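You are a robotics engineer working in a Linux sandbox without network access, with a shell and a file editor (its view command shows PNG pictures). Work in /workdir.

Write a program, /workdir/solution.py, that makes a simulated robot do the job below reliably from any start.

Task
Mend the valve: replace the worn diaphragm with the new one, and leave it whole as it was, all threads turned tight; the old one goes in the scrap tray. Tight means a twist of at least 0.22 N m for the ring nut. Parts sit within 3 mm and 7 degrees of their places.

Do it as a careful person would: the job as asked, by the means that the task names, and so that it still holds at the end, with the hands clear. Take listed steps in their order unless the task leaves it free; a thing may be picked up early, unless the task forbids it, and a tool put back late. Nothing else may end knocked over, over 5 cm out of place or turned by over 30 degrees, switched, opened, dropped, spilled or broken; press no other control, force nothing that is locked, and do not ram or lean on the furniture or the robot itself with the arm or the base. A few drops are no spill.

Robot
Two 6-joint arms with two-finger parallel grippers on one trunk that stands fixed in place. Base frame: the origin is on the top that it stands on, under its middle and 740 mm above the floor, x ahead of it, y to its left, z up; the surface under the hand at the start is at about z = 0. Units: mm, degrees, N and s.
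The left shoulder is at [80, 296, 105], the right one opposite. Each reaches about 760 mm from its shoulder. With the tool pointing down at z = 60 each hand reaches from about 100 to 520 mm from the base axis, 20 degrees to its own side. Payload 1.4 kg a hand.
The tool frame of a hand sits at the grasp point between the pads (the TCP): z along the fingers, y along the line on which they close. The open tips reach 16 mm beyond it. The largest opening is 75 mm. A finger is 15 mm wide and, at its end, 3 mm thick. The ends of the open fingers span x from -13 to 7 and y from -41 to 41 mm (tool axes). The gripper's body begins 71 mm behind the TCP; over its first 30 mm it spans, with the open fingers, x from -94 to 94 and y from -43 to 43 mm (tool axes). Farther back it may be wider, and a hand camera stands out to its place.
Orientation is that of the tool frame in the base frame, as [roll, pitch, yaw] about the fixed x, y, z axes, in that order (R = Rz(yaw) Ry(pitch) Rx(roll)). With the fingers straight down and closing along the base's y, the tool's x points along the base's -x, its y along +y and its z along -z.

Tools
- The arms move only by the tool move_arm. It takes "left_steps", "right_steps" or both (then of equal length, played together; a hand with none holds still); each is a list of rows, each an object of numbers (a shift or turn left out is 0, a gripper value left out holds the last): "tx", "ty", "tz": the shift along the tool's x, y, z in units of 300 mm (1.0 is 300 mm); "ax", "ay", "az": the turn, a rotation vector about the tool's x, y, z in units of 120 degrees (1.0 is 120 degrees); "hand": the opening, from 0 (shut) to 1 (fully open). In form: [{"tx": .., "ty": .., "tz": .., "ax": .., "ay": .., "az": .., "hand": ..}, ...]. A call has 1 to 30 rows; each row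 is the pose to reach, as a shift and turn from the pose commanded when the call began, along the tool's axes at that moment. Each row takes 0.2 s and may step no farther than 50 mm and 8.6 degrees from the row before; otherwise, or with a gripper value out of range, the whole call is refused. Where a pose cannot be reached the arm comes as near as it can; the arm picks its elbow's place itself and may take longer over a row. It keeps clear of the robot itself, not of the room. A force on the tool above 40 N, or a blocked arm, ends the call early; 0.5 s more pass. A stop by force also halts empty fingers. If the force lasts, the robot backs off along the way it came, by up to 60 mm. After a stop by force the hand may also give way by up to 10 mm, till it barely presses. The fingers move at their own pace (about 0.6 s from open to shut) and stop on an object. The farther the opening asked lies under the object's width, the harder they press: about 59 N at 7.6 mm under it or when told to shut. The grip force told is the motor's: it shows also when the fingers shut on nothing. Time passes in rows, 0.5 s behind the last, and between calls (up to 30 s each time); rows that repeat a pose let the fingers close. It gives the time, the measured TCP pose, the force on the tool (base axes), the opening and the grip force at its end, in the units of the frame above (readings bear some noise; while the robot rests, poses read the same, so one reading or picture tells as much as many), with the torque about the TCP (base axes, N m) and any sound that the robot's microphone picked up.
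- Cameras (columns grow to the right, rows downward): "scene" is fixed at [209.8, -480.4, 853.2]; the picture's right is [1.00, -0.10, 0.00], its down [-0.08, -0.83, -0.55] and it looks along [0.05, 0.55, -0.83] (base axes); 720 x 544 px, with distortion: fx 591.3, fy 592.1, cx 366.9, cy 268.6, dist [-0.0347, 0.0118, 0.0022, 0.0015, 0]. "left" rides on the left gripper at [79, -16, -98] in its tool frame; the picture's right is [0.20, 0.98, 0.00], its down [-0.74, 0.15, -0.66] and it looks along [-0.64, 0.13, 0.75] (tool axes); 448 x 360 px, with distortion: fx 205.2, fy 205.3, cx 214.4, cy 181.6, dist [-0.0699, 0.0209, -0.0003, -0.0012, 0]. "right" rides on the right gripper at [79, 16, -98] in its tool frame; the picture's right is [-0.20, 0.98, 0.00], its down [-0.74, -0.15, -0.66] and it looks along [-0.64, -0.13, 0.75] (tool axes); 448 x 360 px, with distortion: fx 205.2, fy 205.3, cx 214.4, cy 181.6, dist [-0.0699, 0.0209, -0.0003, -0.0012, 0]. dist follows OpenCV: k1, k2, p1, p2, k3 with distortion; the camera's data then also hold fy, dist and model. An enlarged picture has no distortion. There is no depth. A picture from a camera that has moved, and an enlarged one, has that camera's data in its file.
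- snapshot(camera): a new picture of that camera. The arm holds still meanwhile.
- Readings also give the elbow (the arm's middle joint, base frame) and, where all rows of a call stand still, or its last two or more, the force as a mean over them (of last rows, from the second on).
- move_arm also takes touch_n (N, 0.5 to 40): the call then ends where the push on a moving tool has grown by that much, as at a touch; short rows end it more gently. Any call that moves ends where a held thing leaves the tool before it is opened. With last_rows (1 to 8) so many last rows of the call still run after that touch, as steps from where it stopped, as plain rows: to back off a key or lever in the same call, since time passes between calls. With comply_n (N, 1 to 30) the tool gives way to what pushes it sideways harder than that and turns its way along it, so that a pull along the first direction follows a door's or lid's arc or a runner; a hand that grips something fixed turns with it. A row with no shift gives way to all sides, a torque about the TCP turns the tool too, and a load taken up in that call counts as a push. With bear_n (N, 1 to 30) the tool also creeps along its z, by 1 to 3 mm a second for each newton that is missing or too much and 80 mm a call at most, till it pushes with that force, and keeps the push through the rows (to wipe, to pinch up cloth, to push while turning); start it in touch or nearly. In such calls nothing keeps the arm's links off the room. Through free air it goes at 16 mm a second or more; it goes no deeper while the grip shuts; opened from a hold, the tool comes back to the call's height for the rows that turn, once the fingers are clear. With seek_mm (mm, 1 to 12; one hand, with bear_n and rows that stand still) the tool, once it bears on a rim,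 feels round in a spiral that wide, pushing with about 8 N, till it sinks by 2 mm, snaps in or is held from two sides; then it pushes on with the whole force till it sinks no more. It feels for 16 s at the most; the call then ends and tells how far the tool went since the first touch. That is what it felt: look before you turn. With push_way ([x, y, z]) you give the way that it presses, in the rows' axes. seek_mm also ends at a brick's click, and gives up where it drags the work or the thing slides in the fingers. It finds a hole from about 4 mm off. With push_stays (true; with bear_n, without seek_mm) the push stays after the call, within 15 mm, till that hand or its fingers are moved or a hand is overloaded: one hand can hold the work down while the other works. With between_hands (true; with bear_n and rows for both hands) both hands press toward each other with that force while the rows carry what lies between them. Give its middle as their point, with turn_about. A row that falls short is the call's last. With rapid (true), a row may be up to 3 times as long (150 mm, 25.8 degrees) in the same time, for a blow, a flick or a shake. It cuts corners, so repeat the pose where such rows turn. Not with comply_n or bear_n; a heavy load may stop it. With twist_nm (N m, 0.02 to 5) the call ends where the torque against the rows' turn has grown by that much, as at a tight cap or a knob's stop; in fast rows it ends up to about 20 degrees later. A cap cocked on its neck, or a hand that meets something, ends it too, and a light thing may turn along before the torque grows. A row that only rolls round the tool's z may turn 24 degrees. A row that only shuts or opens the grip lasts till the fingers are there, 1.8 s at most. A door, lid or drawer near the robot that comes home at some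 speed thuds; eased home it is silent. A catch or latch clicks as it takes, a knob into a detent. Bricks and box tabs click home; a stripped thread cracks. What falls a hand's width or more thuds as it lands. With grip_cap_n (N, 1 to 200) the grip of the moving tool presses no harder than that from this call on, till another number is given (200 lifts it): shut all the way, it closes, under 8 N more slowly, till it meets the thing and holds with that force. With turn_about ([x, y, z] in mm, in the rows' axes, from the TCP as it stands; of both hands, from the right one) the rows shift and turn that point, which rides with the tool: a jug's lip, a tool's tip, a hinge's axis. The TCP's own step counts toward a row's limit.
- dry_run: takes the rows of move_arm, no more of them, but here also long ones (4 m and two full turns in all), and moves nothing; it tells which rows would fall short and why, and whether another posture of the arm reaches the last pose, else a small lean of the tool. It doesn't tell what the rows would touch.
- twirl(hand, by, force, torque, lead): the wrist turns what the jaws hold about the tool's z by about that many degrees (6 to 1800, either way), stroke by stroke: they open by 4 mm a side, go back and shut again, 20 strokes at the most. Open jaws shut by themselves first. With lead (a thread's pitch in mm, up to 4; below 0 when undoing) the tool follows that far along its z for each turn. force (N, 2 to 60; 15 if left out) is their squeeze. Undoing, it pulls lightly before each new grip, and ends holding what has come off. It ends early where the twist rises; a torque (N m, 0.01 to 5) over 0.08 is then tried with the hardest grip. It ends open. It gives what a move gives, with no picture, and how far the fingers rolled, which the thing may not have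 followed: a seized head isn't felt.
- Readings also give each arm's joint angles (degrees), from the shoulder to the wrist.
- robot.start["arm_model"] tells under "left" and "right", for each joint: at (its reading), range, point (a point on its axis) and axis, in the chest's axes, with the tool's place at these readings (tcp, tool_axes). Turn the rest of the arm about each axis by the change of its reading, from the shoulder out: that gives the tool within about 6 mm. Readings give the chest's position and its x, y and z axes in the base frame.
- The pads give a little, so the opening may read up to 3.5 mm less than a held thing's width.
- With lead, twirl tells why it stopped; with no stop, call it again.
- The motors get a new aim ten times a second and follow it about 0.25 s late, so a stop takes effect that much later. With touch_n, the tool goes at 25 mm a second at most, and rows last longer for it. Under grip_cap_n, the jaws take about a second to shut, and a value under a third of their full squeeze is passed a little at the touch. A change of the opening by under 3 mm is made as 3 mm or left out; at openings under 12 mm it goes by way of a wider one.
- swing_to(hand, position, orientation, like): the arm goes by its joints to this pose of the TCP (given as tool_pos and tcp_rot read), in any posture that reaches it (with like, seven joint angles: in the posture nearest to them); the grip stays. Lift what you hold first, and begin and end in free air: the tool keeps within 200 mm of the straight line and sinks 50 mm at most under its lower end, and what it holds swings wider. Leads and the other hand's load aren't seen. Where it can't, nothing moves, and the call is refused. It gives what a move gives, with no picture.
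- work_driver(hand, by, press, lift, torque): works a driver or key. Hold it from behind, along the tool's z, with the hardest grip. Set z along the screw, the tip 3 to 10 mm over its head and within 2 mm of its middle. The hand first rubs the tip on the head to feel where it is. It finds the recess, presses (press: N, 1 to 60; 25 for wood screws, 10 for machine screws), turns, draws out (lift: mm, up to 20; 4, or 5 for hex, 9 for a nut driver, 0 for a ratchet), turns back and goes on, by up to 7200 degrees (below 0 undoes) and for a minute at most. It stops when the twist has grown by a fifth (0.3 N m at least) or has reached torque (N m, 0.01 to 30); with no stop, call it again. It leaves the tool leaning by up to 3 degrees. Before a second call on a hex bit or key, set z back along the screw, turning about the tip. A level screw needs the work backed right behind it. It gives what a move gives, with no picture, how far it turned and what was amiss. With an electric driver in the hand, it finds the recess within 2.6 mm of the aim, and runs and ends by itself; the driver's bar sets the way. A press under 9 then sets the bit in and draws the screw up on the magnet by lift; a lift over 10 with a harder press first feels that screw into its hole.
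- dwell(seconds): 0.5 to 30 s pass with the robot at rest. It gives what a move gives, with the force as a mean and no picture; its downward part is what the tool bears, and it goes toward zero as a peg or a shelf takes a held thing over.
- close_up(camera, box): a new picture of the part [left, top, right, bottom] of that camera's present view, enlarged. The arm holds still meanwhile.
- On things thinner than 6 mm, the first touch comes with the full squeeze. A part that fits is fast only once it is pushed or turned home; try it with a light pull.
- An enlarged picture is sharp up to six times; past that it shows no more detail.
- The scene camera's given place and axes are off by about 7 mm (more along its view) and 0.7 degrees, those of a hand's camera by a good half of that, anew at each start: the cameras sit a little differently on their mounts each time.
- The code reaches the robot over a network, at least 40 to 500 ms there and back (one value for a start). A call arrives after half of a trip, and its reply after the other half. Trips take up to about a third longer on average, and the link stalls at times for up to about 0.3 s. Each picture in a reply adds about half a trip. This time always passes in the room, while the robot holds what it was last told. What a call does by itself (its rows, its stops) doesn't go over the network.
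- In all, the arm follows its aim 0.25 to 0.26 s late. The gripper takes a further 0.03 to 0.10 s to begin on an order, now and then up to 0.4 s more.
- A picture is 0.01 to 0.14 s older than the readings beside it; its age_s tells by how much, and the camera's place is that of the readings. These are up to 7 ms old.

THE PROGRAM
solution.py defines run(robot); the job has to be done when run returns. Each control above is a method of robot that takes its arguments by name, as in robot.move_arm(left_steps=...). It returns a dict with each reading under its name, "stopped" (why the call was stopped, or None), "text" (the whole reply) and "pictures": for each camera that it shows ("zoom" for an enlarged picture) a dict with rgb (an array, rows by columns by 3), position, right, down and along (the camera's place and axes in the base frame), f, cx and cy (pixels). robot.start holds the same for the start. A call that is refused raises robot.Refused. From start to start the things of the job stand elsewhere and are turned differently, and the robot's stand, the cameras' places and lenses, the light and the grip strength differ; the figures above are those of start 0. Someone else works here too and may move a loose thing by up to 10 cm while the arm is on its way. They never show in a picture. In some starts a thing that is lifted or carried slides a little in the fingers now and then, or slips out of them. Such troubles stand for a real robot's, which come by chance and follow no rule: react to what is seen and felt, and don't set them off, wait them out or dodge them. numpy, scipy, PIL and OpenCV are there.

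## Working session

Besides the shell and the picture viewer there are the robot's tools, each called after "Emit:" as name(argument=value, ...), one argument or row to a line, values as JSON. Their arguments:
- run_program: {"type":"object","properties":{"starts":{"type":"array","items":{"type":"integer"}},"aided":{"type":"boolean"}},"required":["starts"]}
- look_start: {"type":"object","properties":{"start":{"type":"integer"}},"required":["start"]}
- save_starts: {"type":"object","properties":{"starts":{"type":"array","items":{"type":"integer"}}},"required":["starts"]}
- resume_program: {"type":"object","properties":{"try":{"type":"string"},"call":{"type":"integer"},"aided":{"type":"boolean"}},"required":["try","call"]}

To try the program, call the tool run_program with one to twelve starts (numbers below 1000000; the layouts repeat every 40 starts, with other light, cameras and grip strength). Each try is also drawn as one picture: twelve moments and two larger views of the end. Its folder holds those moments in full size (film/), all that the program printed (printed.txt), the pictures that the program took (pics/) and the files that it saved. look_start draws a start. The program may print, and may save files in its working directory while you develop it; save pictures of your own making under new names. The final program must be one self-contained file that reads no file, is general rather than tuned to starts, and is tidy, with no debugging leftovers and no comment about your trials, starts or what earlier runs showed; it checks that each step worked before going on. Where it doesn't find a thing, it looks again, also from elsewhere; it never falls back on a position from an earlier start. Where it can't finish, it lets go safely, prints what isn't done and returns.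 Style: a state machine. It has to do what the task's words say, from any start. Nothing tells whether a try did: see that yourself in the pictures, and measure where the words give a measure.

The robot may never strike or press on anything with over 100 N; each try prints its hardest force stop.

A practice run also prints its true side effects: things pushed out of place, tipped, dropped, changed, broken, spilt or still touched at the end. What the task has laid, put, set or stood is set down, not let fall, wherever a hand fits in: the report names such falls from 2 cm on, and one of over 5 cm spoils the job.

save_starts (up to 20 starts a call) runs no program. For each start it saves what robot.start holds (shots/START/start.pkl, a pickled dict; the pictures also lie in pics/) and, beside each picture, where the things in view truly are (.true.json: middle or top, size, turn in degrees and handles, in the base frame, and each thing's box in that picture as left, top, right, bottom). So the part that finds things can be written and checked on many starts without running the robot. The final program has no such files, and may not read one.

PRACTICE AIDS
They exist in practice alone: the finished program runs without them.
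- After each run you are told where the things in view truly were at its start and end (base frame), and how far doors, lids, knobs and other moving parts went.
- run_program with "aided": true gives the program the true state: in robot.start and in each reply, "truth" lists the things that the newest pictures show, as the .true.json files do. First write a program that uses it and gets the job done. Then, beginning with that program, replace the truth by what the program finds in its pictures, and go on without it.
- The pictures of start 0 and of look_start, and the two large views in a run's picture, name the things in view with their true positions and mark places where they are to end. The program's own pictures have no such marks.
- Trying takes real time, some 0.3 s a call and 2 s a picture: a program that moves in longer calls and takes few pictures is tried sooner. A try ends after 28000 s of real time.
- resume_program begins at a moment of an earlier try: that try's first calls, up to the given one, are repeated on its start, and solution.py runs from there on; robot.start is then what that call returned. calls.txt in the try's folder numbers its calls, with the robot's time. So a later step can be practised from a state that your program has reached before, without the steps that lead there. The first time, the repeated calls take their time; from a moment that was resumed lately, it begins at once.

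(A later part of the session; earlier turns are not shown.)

```bash
cd /workdir; wc -l src/*; cat src/a_geometry.py src/c_arm.py
```

```text
  181 src/a_geometry.py
  277 src/b_vision.py
  205 src/c_arm.py
  288 src/d_bench.py
  406 src/e_job.py
  123 src/z_dev.py
 1480 total
"""Mend the dosing valve: swap its worn diaphragm for the new one.

From the body up the valve holds the diaphragm, the piston with its spring, the air cylinder
and the ring nut. The arm nearest to it undoes the nut, stands the parts on the mat, lays the
worn diaphragm in the scrap tray, builds the valve up on the new one and tightens the nut.
All places come from pictures. Lengths are in mm, angles in degrees, poses are 4 x 4 matrices.
"""
from collections import Counter, namedtuple
from contextlib import contextmanager
from dataclasses import dataclass
from enum import Enum, auto
from itertools import chain, product

import cv2
import numpy as np
from scipy import ndimage
from scipy.spatial import ConvexHull
from scipy.spatial.transform import Rotation


class Trouble(Exception):
    """A step did not come out as it should."""


class Stuck(Trouble):
    """A part does not follow a light pull."""


# ---------------------------------------------------------------------------------- poses

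def pose(place=(0, 0, 0), turn=(0, 0, 0)):
    """The pose with this position and rotation vector."""
    result = np.eye(4)
    result[:3, :3] = Rotation.from_rotvec(turn, degrees=True).as_matrix()
    result[:3, 3] = place
    return result


def inverse(frame):
    return np.linalg.inv(frame)


def apply(frame, points):
    return np.asarray(points) @ frame[:3, :3].T + frame[:3, 3]


def nudge(frame, step, about=None):
    """The frame shifted by step[:3] and turned by step[3:] about a point, by default its origin."""
    about = frame[:3, 3] if about is None else about
    return pose(about + step[:3], step[3:]) @ pose(-about) @ frame


def gap(start, end):
    """The step that nudges start onto end."""
    turn = Rotation.from_matrix(end[:3, :3] @ start[:3, :3].T).as_rotvec(degrees=True)
    return np.r_[end[:3, 3] - start[:3, 3], turn]


def raised(frame, height):
    return pose((0, 0, height)) @ frame


def length(vector):
    return float(np.linalg.norm(vector))


def bearing(vector):
    return float(np.degrees(np.arctan2(vector[1], vector[0])))


def tilt(frame):
    """The angle between the frame's z and the vertical."""
    return float(np.degrees(np.arccos(np.clip(frame[2, 2], -1, 1))))


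def upright(frame):
    """The frame stood upright on the mat."""
    return pose((*frame[:2, 3], 0), (0, 0, bearing(frame[:3, 0])))


def tool_pose(place, heading, lean=0):
    """The tool with its fingers down, leaning by so much toward the heading."""
    return pose(place, (0, 0, heading)) @ pose(turn=(0, 180 - lean, 0))


# --------------------------------------------------------------------------------- shapes

# A convex solid. One that is not traced only hides others: its own outline is not looked for.
Solid = namedtuple("Solid", "corners planes colour traced")


def solid(corners, colour, traced=True):
    corners = np.array(corners, float)
    planes = np.unique(ConvexHull(corners).equations.round(5), axis=0)
    return Solid(corners, planes, colour, traced)


def lathe(profile, colour, at=(0, 0), sides=40, traced=True):
    """A round solid from its profile of (radius, height)."""
    angles = np.arange(sides) * 2 * np.pi / sides
    corners = [(at[0] + r * np.cos(a), at[1] + r * np.sin(a), z) for r, z in profile for a in angles]
    return solid(corners, colour, traced)


def block(half_x, half_y, bottom, top, colour, bevel=0.6, at=(0, 0), traced=True):
    corners = [(at[0] + i * (half_x - a), at[1] + j * (half_y - b), z + k * c)
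               for i, j, (z, k) in product((-1, 1), (-1, 1), ((bottom, 1), (top, -1)))
               for a, b, c in bevel * (1 - np.eye(3))]
    return solid(corners, colour, traced)


def placed(shape, frame):
    """A shape, which is a list of solids, moved to a pose."""
    back = inverse(frame)
    return [s._replace(corners=apply(frame, s.corners), planes=s.planes @ back) for s in shape]


def corners_of(shape):
    return np.vstack([s.corners for s in shape if s.traced])


def finger_shape(opening):
    """The fingers and the gripper's body in the tool frame."""
    shape = [block(45, 52, -85, -66, "dark", at=(-30, 0), traced=False)]
    cuts = [(-3.65, 5.95, 0.2, 2.55, 16), (-5, 7, 0, 2.95, 15), (-15.1, 7, 0, 4.8, 3.9),
            (-30.4, 7.1, 1, 7.9, -13), (-65, 8, 2, 24, -50), (-70, 8, 2, 24, -66)]
    for side, (first, last, traced) in product((-1, 1), ((0, 3, True), (2, 4, True), (3, 6, False))):
        corners = [(x, side * (opening / 2 + y), z) for x0, x1, y0, y1, z in cuts[first:last]
                   for x in (x0, x1) for y in (y0, y1)]
        shape.append(solid(corners, "dark", traced))
    return shape


def hand_points(opening):
    """Points that fill the fingers, the gripper's body and its camera, in the tool frame."""
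    boxes = [((-94, 45), (-45, 45), (-101, -71)), ((-45, 45), (-45, 45), (-150, -120)),
             ((62, 96), (-33, 33), (-115, -81))]
    for side, (back, thickness, depths) in product((-1, 1), (
            (-13, 4, (3, 16)), (-30, 8, (-13, 0)), (-60, 20, (-45, -25)), (-94, 24, (-71, -58)))):
        boxes.append(((back, 7), (side * opening / 2, side * (opening / 2 + thickness)), depths))
    return np.array([point for box in boxes
                     for point in product(*(np.linspace(a, b, 2 + int(abs(b - a) / 18)) for a, b in box))])


def tube(profile, colour):
    """A hollow round shape from the (radius, height) corners of its wall."""
    return [solid([(r * np.cos(a), r * np.sin(a), z) for r, z in profile
                   for a in np.radians(start + np.linspace(0, 30, 4))], colour) for start in range(0, 360, 30)]


def tray_shape():
    """A floor and four walls, each of which reaches half way round its corners."""
    shape = [block(54, 44, 0, TRAY_FLOOR, "brass", traced=False)]
    for side in range(4):
        angles = np.radians(45 + 90 * side + np.linspace(0, 90, 6))
        ways = np.c_[np.cos(angles), np.sin(angles)]
        shape.append(solid([(*corner, z) for radius, z in ((6.3, 0), (10, 3.7), (10, 32))
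                            for corner in np.sign(ways) * (50, 40) + radius * ways], "brass"))
    return shape


def diaphragm_shape(colour):
    return [lathe([(17, 0.6), (17, 6)], colour), lathe([(7, 6), (7, 24.4), (5.4, 26)], colour)]


BODY = ([block(39.85, 59.95, -0.1, 7.9, "dark", 1.25), block(24.9, 24.9, 30, 52, "steel", 2.1),
         lathe([(20, 52), (20, 62)], "steel", sides=12, traced=False)]
        + tube([(18.3, 52), (22.1, 52), (22.1, 68), (21, 70), (18.3, 70)], "steel")
        + [block(7, 12, 33, 48, "brass", at=(0, y), traced=False) for y in (-37, 37)]
        + [block(17.5, 7.5, 8, 30, "dark", at=(0, y)) for y in (-22.5, 22.5)]
        + [lathe([(4.7, 8.8), (4.7, 9.6), (2.9, 10.5)], "steel", at, 16) for at in product((-28, 28), (-48, 48))])
PISTON = [lathe([(13.5, 0), (14, 0.5), (14, 20.2), (12.3, 22)], "brass"),
          lathe([(14.02, 14.2), (14.4, 14.9), (14.4, 16.5), (14.02, 17.2)], "dark")]
SPRING = [lathe([(10.5, 0), (10.5, 28)], "steel", traced=False)]
CYLINDER = [lathe([(18.4, 9), (18.4, 60), (15.6, 63.3)], "blue"),
            lathe([(5.9, 63.3), (5.9, 74)], "steel", traced=False)]
NUT = [lathe([(26.9, 0), (27.6, 1.3), (27.6, 16.2), (26.35, 18)], "red")]
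TRAY_FLOOR = 4
TRAY = tray_shape()
NUT_TIGHT, NUT_FREE = 63, 69  # Height of the nut's foot at the two ends of its thread.
TIGHT_TWIST, TWIST_MARGIN = 0.22, 0.16  # N m


# ----------------------------------------------------------------------------------- arms

FULL_OPENING = 75
LEAN = 15  # Leaning outward by this much, the hand reaches higher and its camera sees more.


class Arm:
    """One arm with its camera. Poses given to it are true ones; error maps its readings to those."""

    def __init__(self, robot, side):
        self.robot, self.side, self.reading = robot, side, robot.start
        model = robot.start["arm_model"][side]
        chest = np.array(robot.start["chest position"])
        turning = [i for i, axis in enumerate(model["axis"]) if length(axis) > 0.5]
        self.axes = np.array(model["axis"], float)[turning]
        self.axes /= np.linalg.norm(self.axes, axis=1, keepdims=True)
        self.pivots = np.array(model["point"])[turning] + chest
        self.limits = (np.array(model["range"]) - np.array(model["at"])[:, None])[turning]
        self.rest = pose(np.array(model["tcp"]) + chest,
                         Rotation.from_matrix(np.array(model["tool_axes"]).T).as_rotvec(degrees=True))
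        self.base = self.pivots[0, :2]
        self.outward = np.sign(self.base[1])
        self.home = self.lookout(55 * self.outward)
        self.aim = self.read()
        self.error = np.zeros(6)
        self.eye = Camera(robot, side)
        self.mount = inverse(self.read()) @ self.eye.place

    # ---- what the readings tell

    def read(self):
        turn = Rotation.from_euler("xyz", self.reading[self.side + "_tcp_rot"], degrees=True)
        return pose(self.reading[self.side + "_tool_pos"], turn.as_rotvec(degrees=True))

    @property
    def opening(self):
        return self.reading[self.side + "_gripper_width"]

    @property
    def twist(self):
        return self.reading[self.side + "_torque"][2]

    def heading(self, place):
        return bearing(np.asarray(place)[:2] - self.base)

    @property
    def wrist(self):
        """How far the hand is rolled out of the arm's plane, clockwise from above."""
        tool = self.tool
        return (self.heading(tool[:3, 3]) - bearing(tool[:3, 1]) + 270) % 360 - 180

    def lookout(self, heading):
        """A pose drawn back and high, from which the camera overlooks the mat."""
        return pose((*self.base, 0), (0, 0, heading)) @ tool_pose((190, 0, 190), 0, LEAN)

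    def plane(self, frame):
        """Turns a step from the axes of the arm's plane, in which the error is kept, to the base's."""
        return np.kron(np.eye(2), pose(turn=(0, 0, self.heading(frame[:3, 3])))[:3, :3])

    @property
    def tool(self):
        read = self.read()
        return nudge(read, self.plane(read) @ self.error)

    @tool.setter
    def tool(self, true):
        read = self.read()
        self.error = self.plane(read).T @ gap(read, true)

    def as_read(self, frame):
        return nudge(frame, -self.plane(frame) @ self.error)

    @property
    def camera(self):
        self.eye.place = self.tool @ self.mount
        return self.eye

    def fingers(self):
        return placed(finger_shape(self.opening), self.tool)

    def calibrate(self):
        """Find how the camera truly sits, by the finger tips that it sees. Returns whether it saw them."""
        shape = finger_shape(self.opening)
        picture = self.camera.close_up(apply(self.tool, corners_of(shape)), 9)
        guesses = [pose(depth * picture.place[:3, 2]) @ self.tool for depth in (0, -6, 6, -12, 12)]
        frames = [locate(picture, shape, guess, (5, 5, 5, 0.3, 0.3, 0.3), span=8)[0] for guess in guesses]
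        scores = [agreement(picture, placed(shape, frame), ()) for frame in frames]
        dev_note("calibrate", np.array(scores), gap(np.eye(4), inverse(self.tool) @ frames[np.argmax(scores)]))  #DEV
        if max(scores) > 0.8:
            self.mount = inverse(frames[np.argmax(scores)]) @ self.tool @ self.mount
        return max(scores) > 0.8

    # ---- kinematics

    def room(self, frame):
        """Degrees left to the nearest joint limit at this pose; negative if it is out of reach."""
        goal, weights = self.as_read(frame), np.array([1, 1, 1, 3.5, 3.5, 3.5])
        angles = np.zeros(len(self.axes))
        angles[0] = (self.heading(goal[:3, 3]) - self.heading(self.rest[:3, 3])) * self.axes[0, 2]
        for _ in range(25):
            link, axes, pivots = np.eye(4), [], []
            for axis, pivot, angle in zip(self.axes, self.pivots, angles):
                axes.append(link[:3, :3] @ axis)
                pivots.append(apply(link, pivot))
                link = link @ nudge(np.eye(4), np.r_[0, 0, 0, axis * angle], pivot)
            tool = link @ self.rest
            miss = gap(tool, goal) * weights
            if length(miss) < 0.5:
                return float(np.minimum(angles - self.limits[:, 0], self.limits[:, 1] - angles).min())
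            slopes = np.c_[np.radians(np.cross(axes, tool[:3, 3] - pivots)), axes].T * weights[:, None]
            change = np.linalg.solve(slopes.T @ slopes + 0.01 * np.eye(len(angles)), slopes.T @ miss)
            angles += change * min(1, 30 / abs(change).max())
        return -90.0

    # ---- motion

    def row(self, aim, opening=None):
        step = gap(np.eye(4), inverse(self.aim) @ aim) / (300, 300, 300, 120, 120, 120)
        row = dict(zip(("tx", "ty", "tz", "ax", "ay", "az"), map(float, step)))
        return row if opening is None else {**row, "hand": min(opening / FULL_OPENING, 1.0)}

    def send(self, rows, aim, **options):
        """Play rows that end at the aim. The arm may fall short, so the aim is kept near the reading."""
        self.reading = self.robot.move_arm(**{self.side + "_steps": rows}, **options)
        lag = gap(self.read(), aim)
        dev_move(self, rows, options, lag)  #DEV
        lag *= np.repeat([3 / max(3, length(lag[:3])), 1 / max(1, length(lag[3:]))], 3)
        self.aim = nudge(self.read(), lag)
        return self.reading["stopped"]

    def steer(self, aims, pace=40, opening=None, **options):
        """Move through the aims at so many mm a row. Returns why the arm was stopped, if it was."""
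        path, last = [], self.aim
        for aim in aims:
            step = gap(last, aim)
            count = max(1, int(np.ceil(max(length(step[:3]) / pace, length(step[3:]) / 7))))
            path += [nudge(last, step * (k + 1) / count) for k in range(count)]
            last = aim
        for first in range(0, len(path), 24):
            part = path[first:first + 24]
            stopped = self.send([self.row(aim, opening) for aim in part], part[-1], **options)
            if stopped or length(gap(self.read(), part[-1])[:3]) > 25:
                return stopped or "fell short"
        return None

    def go(self, *frames, **options):
        """Move through poses in free air."""
        self.check(self.steer([self.as_read(frame) for frame in frames], **options))

    def check(self, stopped):
        if stopped:
            raise Trouble(f"the {self.side} arm was stopped: {stopped}")

    def shift(self, step, **options):
        """Move the aim by a step, so that the joints' lag stays as it is."""
        return self.steer([nudge(self.aim, np.asarray(step, float))], **options)

    def settle(self, goal, point=np.eye(4), tolerance=0.8, tries=6, detour=(0, 7, 7)):
        """Bring a frame that rides with the tool to the goal; returns how far it is off sideways.

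        The joints stick, but they lag alike when they come from the same side. So each correction
        comes in from a detour (outward, across, up), taken only along the axes that are off.
        """
        for attempt in range(tries + 1):
            frame = self.tool @ point
            plane, miss = self.plane(frame), gap(frame, goal)
            outward, across, up = abs(plane.T @ miss)[:3] > np.array([1, 1, 2]) * tolerance
            askew = length(miss[3:5]) > 2
            if attempt == tries or not (outward or across or up or askew):
                return length(miss[:2])
            axes = np.array([outward or up or askew, across or askew, outward or up or askew])
            step = plane.T @ miss * np.r_[axes, askew, askew, 0] * (1 if attempt < 2 else 0.7)
            aim = nudge(self.aim, plane @ step, frame[:3, 3])
            aside = pose(plane[:3, :3] @ (axes * detour)) @ aim
            self.check(self.steer([aside, aside, aim] if np.any(detour) else [aim], pace=10))

    def glide(self, goal, point=np.eye(4), **options):
        """Take a frame that rides with the tool straight up or down, making up for its drift on the way."""
        strides = int(abs(gap(self.tool @ point, goal)[2]) / 22) + 1
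        for left in range(strides, 0, -1):
            step = gap(self.tool @ point, goal) * (0.7, 0.7, 1 / left, 0, 0, 0)
            height = self.aim[2, 3] + step[2]
            stopped = self.shift(step, pace=4, **options)
            if stopped or abs(self.read()[2, 3] - height) > 13:
                return stopped or "held back"
        return None

    def bear(self, force):
        """Creep down, for a few centimetres at most, until the tool presses with this force."""
        down = [-float(axis) for axis in self.tool[2, :3]]
        self.check(self.send([self.row(self.aim)] * 10, self.aim, bear_n=force, push_way=down))

    def roll(self, angle, pace=22, opening=None, **options):
        """Turn about the tool's z, clockwise from above, at so many degrees a row."""
        count = int(abs(angle) / pace) + 1
        rows = [{**self.row(self.aim, opening), "az": angle * (k + 1) / count / 120} for k in range(count)]
        return self.send(rows, self.aim @ pose(turn=(0, 0, angle)), **options)

    def grip(self, force):
        self.send([self.row(self.aim, 0)], self.aim, grip_cap_n=force)

    def open(self, opening):
        self.send([self.row(self.aim, opening)], self.aim)
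```

```bash
cd /workdir; cat src/e_job.py
```

```text
# ------------------------------------------------------------------------ handling the parts

class Handling(Bench):
    """Taking parts up and putting them down."""

    def review(self, arm, thing, span):
        """Look again at a thing near the hand. Returns whether it is where it was; if not, it is sought."""
        if thing.seated:
            self.sight(arm, span / 4)
            return True
        spread = (span, span, min(span / 2, 6), 1.5, 1.5, thing.twirl)
        found = self.measure(arm.camera, thing.shape, thing.frame, spread, self.around(thing), span)
        if found is not None:
            thing.frame = found
        elif not self.spot(arm.camera, thing):
            self.search(thing)
        return found is not None

    def feel(self, part):
        if not part.fills(part.holder):
            raise Trouble(f"the {part.name} has left the fingers")

    def check_hold(self, part):
        """Make sure that the part is in the fingers, and see how it sits there."""
        arm = part.holder
        self.feel(part)
        shape, guess, others = part.hanging or part.shape, arm.tool @ part.hold, self.around(part)
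        picture = arm.camera.close_up(apply(guess, corners_of(shape)), 12)
        frames = [guess]
        for spread, span in (((1, 0.5, 1, 1, 2, 0.01), 0), ((3, 0.5, 3, 1, 4, 0.01), 4), ((8, 1, 8, 2, 12, 0.01), 12)):
            frames.append(locate(picture, shape, guess, spread, others, span)[0])
            scores = [agreement(picture, placed(shape, frame), others) for frame in frames]
            if max(scores) > 0.8:
                break
        dev_note("hold", np.array(scores), gap(np.eye(4), inverse(guess) @ frames[np.argmax(scores)]))  #DEV
        if max(scores) < 0.6:
            raise Trouble(f"the {part.name} is not seen in the fingers")
        part.hold = inverse(arm.tool) @ frames[np.argmax(scores)]

    def grasps(self, part):
        """Each arm, hold and frame in which the part can be taken; the handiest first."""
        for arm, lean in product(self.arms, (LEAN, 3, 27)):
            hold = part.planned_hold(lean)
            frame = self.fitting(arm, part, hold) if part.seated else self.stance(arm, part, hold, part.frame[:3, 3])
            if frame is not None:
                yield arm, hold, frame

    def pick(self, part, arm, hold, frame):
        """Take the part up. If it is no longer in its place, only find it anew."""
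        def grasp(height=0):
            return pose(part.frame[:3, 3] + (0, 0, height), (0, 0, bearing(frame[:3, 0]))) @ inverse(hold)

        self.travel(arm, grasp(part.hover), part.opening)
        if not self.review(arm, part, span=16):
            return
        arm.go(grasp(12), pace=5, touch_n=15)
        if not self.review(arm, part, span=4):
            return
        arm.check(arm.shift(gap(arm.tool, grasp()) * (1, 1, 1, 0, 0, 0), pace=5, touch_n=15))
        arm.settle(grasp(), tolerance=1.3, tries=2, detour=(0, 0, 0))
        arm.grip(25)
        if not part.fills(arm):
            raise Trouble(f"the fingers missed the {part.name}")
        part.holder, part.hold = arm, inverse(arm.tool) @ grasp() @ hold
        part.hold[1, 3] = 0
        if part.seated:
            self.draw_out(part)
            return
        arm.check(arm.shift((0, 0, 32, 0, 0, 0), pace=8))
        self.check_hold(part)
        if inverse(part.hold)[2, 3] > part.grip + 6:
            self.set_down(part, grasp() @ hold)

    def draw_out(self, part):
        """Lift the gripped part out of the valve. If it is held back, it stays on its seat."""
        arm, before = part.holder, part.holder.aim
        if arm.glide(self.in_valve(part.entry + 12), part.hold, touch_n=20) and part.fills(arm):
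            arm.steer([before], pace=8, touch_n=20)
            self.let_go(part)
            self.seat(part)
            raise Stuck(f"the {part.name} is held back")
        part.seated = False
        self.check_hold(part)

    def fetch(self, part, target):
        """Get the part into a hand for which target(arm, hold) gives a frame, and return that frame.

        Where one grasp does not serve at both ends, the part is set down on the way.
        """
        for _ in range(8):
            if part.holder:
                frame = target(part.holder, part.hold)
                if frame is not None:
                    return frame
                self.park(part, [arm for arm in self.arms if target(arm, part.planned_hold(LEAN)) is not None][:1])
                continue
            grasps = list(self.grasps(part))
            if not grasps:
                raise Trouble(f"the {part.name} cannot be reached")
            self.pick(part, *next((grasp for grasp in grasps if target(*grasp[:2]) is not None), grasps[0]))
        raise Trouble(f"the {part.name} could not be fetched")

    def let_go(self, part):
        arm = part.holder
        part.frame, part.holder = arm.tool @ part.hold, None
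        arm.open(part.width + part.slack)
        arm.check(arm.shift((0, 0, part.hover + 8, 0, 0, 0), pace=8))

    def set_down(self, part, frame):
        """Lower the part from just above the frame until it is felt to stand, and let go."""
        arm = part.holder
        self.check_hold(part)
        arm.go(raised(frame, 10) @ inverse(part.hold), pace=10)
        arm.bear(3)
        self.feel(part)
        dev_note("stands", gap(frame, arm.tool @ part.hold))  #DEV
        if gap(frame, arm.tool @ part.hold)[2] > 8:
            raise Trouble(f"the {part.name} does not come to stand")
        self.let_go(part)

    def park(self, part, takers):
        arm, frame = part.holder, self.free_spot(part, takers)
        self.travel(arm, raised(frame, 30) @ inverse(part.hold))
        self.set_down(part, frame)
        self.review(arm, part, span=8)

    def take_out(self, part):
        """Stand a part of the valve on the mat."""
        if part.seated or part.holder:
            self.fetch(part, lambda arm, hold: part.frame)
            self.park(part, [self.fitter])

    def scrap(self, part):
        """Stand the part in the tray."""
        tray = self.tray

        def floor():
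            return tray.frame[:3, 3] + (0, 0, TRAY_FLOOR)

        for _ in range(6):
            if not part.holder and (abs(apply(inverse(tray.frame), part.frame[:3, 3])) < (50, 40, 25)).all():
                return
            frame = self.fetch(part, lambda arm, hold: self.stance(arm, part, hold, floor(), tray))
            arm = part.holder
            self.travel(arm, raised(frame, tray.top + 18) @ inverse(part.hold))
            if self.review(arm, tray, span=20):
                frame[:3, 3] = floor()
                arm.go(raised(frame, tray.top + 10) @ inverse(part.hold), pace=10)
                self.set_down(part, frame)
                if not self.review(arm, tray, span=12):
                    self.search(part)
        raise Trouble(f"the {part.name} does not get into the tray")

    def fit(self, part):
        """Put the part on its seat in the valve."""
        seat = self.fetch(part, lambda arm, hold: self.fitting(arm, part, hold))
        arm, entry = self.fitter, self.in_valve(part.entry + 4)
        self.travel(arm, raised(entry, 8) @ inverse(part.hold))
        for _ in range(5):
            self.sight(arm)
            self.check_hold(part)
            miss = gap(arm.tool @ part.hold, entry)
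            if length(miss[:2]) < 1 and abs(miss[2]) < 3 and length(miss[3:5]) < 2.5:
                break
            arm.settle(entry, part.hold)
        for _ in range(3):
            if not arm.glide(seat, part.hold, touch_n=12):
                arm.bear(4)
            self.sight(arm)
            self.feel(part)
            miss = gap(arm.tool @ part.hold, seat)
            dev_note("seated miss", miss)  #DEV
            if abs(miss[2]) < 2.5 and length(miss[:2]) < 3:
                break
        else:
            arm.glide(raised(entry, 8), part.hold)
            raise Trouble(f"the {part.name} does not go home")
        self.let_go(part)
        self.seat(part)
        self.sight(arm)
        found = self.measure(arm.camera, part.shape, part.frame, (2, 2, 3, 3, 3, 0.01), self.around(part), 4)
        dev_note("released", None if found is None else gap(part.frame, found))  #DEV
        if found is not None and (found[2, 3] > part.seat + 4 or tilt(found) > 7):
            part.frame = found
            raise Trouble(f"the {part.name} sits askew")


# ---------------------------------------------------------------------------------- the nut

class Nut:
    """Turning the ring nut, with the fingers reaching down on both sides of the cylinder."""

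    STROKE = 110  # The wrist rolls this far to each side.
    PITCH = 1.5
    OPENING = 72

    def __init__(self, bench):
        self.bench, self.arm = bench, bench.fitter

    def over(self, height, roll=0, lean=0):
        return self.bench.in_valve(height) @ tool_pose((0, 0, 0), -roll, lean)

    @contextmanager
    def straddled(self):
        bench, arm = self.bench, self.arm
        above = self.over(bench.cylinder.seat + bench.cylinder.top + 40, lean=LEAN)
        bench.travel(arm, above, FULL_OPENING)
        bench.sight(arm, 3)
        try:
            arm.go(self.over(115), pace=5, touch_n=15)
            bench.sight(arm)
            arm.settle(self.over(115), tolerance=1.5, tries=2, detour=(0, 0, 0))
            arm.check(arm.glide(self.over(NUT_FREE + 18), touch_n=15))
            bench.sight(arm)
            yield
        finally:
            self.release(arm.wrist)
            arm.go(self.over(115, arm.wrist), pace=8)
            self.release(0)
            arm.go(above, pace=12)

    def release(self, roll):
        if self.arm.opening < self.OPENING - 5:
            self.arm.open(self.OPENING)
        if abs(roll - self.arm.wrist) > 3:
            self.arm.roll(roll - self.arm.wrist)

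    def grip(self, roll, height, force):
        """Take a new grip, with the wrist rolled so far, on the nut at about this height."""
        self.release(roll)
        self.arm.settle(self.over(max(height + 18, NUT_TIGHT + 20), roll), tolerance=1.2, tries=2, detour=(0, 0, 0))
        self.arm.grip(force)
        if not 50 < self.arm.opening < 58:
            raise Trouble("the fingers missed the nut")

    def where(self):
        """The nut's pose, seen with the fingers open beside it."""
        bench = self.bench
        self.release(0)
        bench.sight(self.arm)
        others = bench.around(bench.cylinder) + placed(CYLINDER, bench.cylinder.frame)
        guess = bench.in_valve((NUT_TIGHT + NUT_FREE) / 2)
        found = bench.measure(self.arm.camera, NUT, guess, (1, 1, 4, 2, 2, 0.01), others, span=6)
        if found is None:
            raise Trouble("the nut is not seen")
        dev_note("nut", found[:3, 3], tilt(found))  #DEV
        return found

    def is_free(self):
        """Whether the gripped nut follows a light pull."""
        arm, before = self.arm, self.arm.tool[2, 3]
        arm.shift((0, 0, 14, 0, 0, 0), pace=5)
        free = arm.tool[2, 3] - before > 3.5
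        dev_note("rise", arm.tool[2, 3] - before)  #DEV
        if free:
            arm.shift((0, 0, 8, 0, 0, 0), pace=5)
        arm.shift((0, 0, -22 if free else -14, 0, 0, 0), pace=5)
        return free

    def undo(self):
        arm = self.arm
        with self.straddled():
            height = self.where()[2, 3]
            for stroke in range(12):
                self.grip(self.STROKE, height, 40 if stroke == 0 else 25)
                for half in range(2):
                    arm.check(arm.roll(-self.STROKE))
                    height = min(height + self.PITCH * self.STROKE / 360, NUT_FREE)
                    if height > NUT_FREE - 0.8 and self.is_free():
                        return
                    arm.shift((0, 0, self.PITCH * self.STROKE / 360, 0, 0, 0))
        raise Trouble("the nut does not come off")

    def run_down(self, height):
        """Screw the nut on until it resists. Returns the twist that reads while it runs freely."""
        arm, running = self.arm, [0.1]
        for stroke in range(12):
            self.grip(-self.STROKE, height, 25)
            if stroke == 0:
                arm.shift((0, 0, -4, 0, 0, 0))
            if arm.roll(2 * self.STROKE, pace=12, twist_nm=0.2):
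                return np.median(running)
            running.append(arm.twist)
            height -= self.PITCH * 2 * self.STROKE / 360
        raise Trouble("the nut does not take the thread")

    def pull_up(self, twist):
        """Creep on until the twist reads so much. Returns whether it came to that."""
        self.grip(-20, NUT_TIGHT, 32)
        for _ in range(14):
            self.arm.roll(2)
            if self.arm.twist > twist:
                return True
        return False

    def tighten(self):
        """Returns whether the nut is tight and right down; if it is not, it has jammed."""
        with self.straddled():
            for _ in range(4):
                running = self.run_down(self.where()[2, 3])
                if self.pull_up(running + TWIST_MARGIN + TIGHT_TWIST):
                    found = self.where()
                    return found[2, 3] < NUT_TIGHT + 2 and tilt(found) < 4
        raise Trouble("the nut does not get tight")


# ---------------------------------------------------------------------------------- the job

class State(Enum):
    """The steps of the job in their order, each named by what it leaves done."""
    SURVEY = "things found"
    UNDO_NUT = "ring nut undone"
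    LIFT_CYLINDER = "air cylinder taken off"
    LIFT_PISTON = "piston and spring taken out"
    SCRAP_DIAPHRAGM = "worn diaphragm in the scrap tray"
    FIT_DIAPHRAGM = "new diaphragm fitted"
    FIT_PISTON = "piston and spring fitted"
    FIT_CYLINDER = "air cylinder fitted"
    TIGHTEN_NUT = "ring nut tight"
    WITHDRAW = "hands clear"
    DONE = None

    def onward(self):
        """This state and those that follow it."""
        states = list(State)
        return states[states.index(self):]


class Job:
    """The state machine. A step that meets trouble is tried again from what is then seen."""

    TRIES = 3

    def __init__(self, robot):
        self.robot, self.bench = robot, Handling(robot)
        self.state, self.failures = State.SURVEY, Counter()

    def run(self):
        bench = self.bench
        steps = {
            State.SURVEY: self.survey,
            State.UNDO_NUT: lambda: Nut(bench).undo(),
            State.LIFT_CYLINDER: lambda: bench.take_out(bench.cylinder),
            State.LIFT_PISTON: lambda: bench.take_out(bench.piston),
            State.SCRAP_DIAPHRAGM: lambda: bench.scrap(bench.worn),
            State.FIT_DIAPHRAGM: lambda: bench.fit(bench.new),
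            State.FIT_PISTON: lambda: bench.fit(bench.piston),
            State.FIT_CYLINDER: lambda: bench.fit(bench.cylinder),
            State.TIGHTEN_NUT: self.tighten,
            State.WITHDRAW: lambda: bench.go_home(*bench.arms),
        }
        while self.state is not State.DONE:
            dev_state(self)  #DEV
            try:
                steps[self.state]()
                print("Done:", self.state.value)
                self.state = self.state.onward()[1]
            except (Trouble, self.robot.Refused) as trouble:
                print("Trouble:", trouble)
                self.failures[self.state] += 1
                dev_trouble(self)  #DEV
                self.recover()
                if self.failures[self.state] >= self.TRIES:
                    self.give_up()
                    return
                if isinstance(trouble, Stuck) and self.state is State.LIFT_CYLINDER:
                    self.state = State.UNDO_NUT

    def survey(self):
        bench = self.bench
        bench.go_home(*bench.arms)
        for arm in bench.arms:
            if not arm.calibrate():
                bench.travel(arm, arm.lookout(0))
                if not arm.calibrate():
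                    raise Trouble(f"the {arm.side} camera does not show its fingers")
        bench.find_valve()
        bench.survey()

    def tighten(self):
        nut = Nut(self.bench)
        if not nut.tighten():
            nut.undo()
            raise Trouble("the nut jammed before it was down")

    def recover(self):
        """Note what has left the fingers, and open those that hold nothing."""
        bench = self.bench
        for arm in bench.arms:
            part = bench.load(arm)
            if part and (part.seated or not part.fills(arm)):
                part.frame, part.holder = part.frame if part.seated else upright(arm.tool @ part.hold), None
            if not bench.load(arm) and arm.tool[2, 3] < 150:
                arm.open(max(arm.opening, 66))
                arm.shift((0, 0, min(70, 160 - arm.tool[2, 3]), 0, 0, 0), pace=10)

    def give_up(self):
        print("Not done:", "; ".join(state.value for state in self.state.onward()[:-1]))


def run(robot):
    robot = DevRobot(robot)  #DEV
    if DEV.get("resume"): return dev_resume(robot).run()  #DEV
    Job(robot).run()
```

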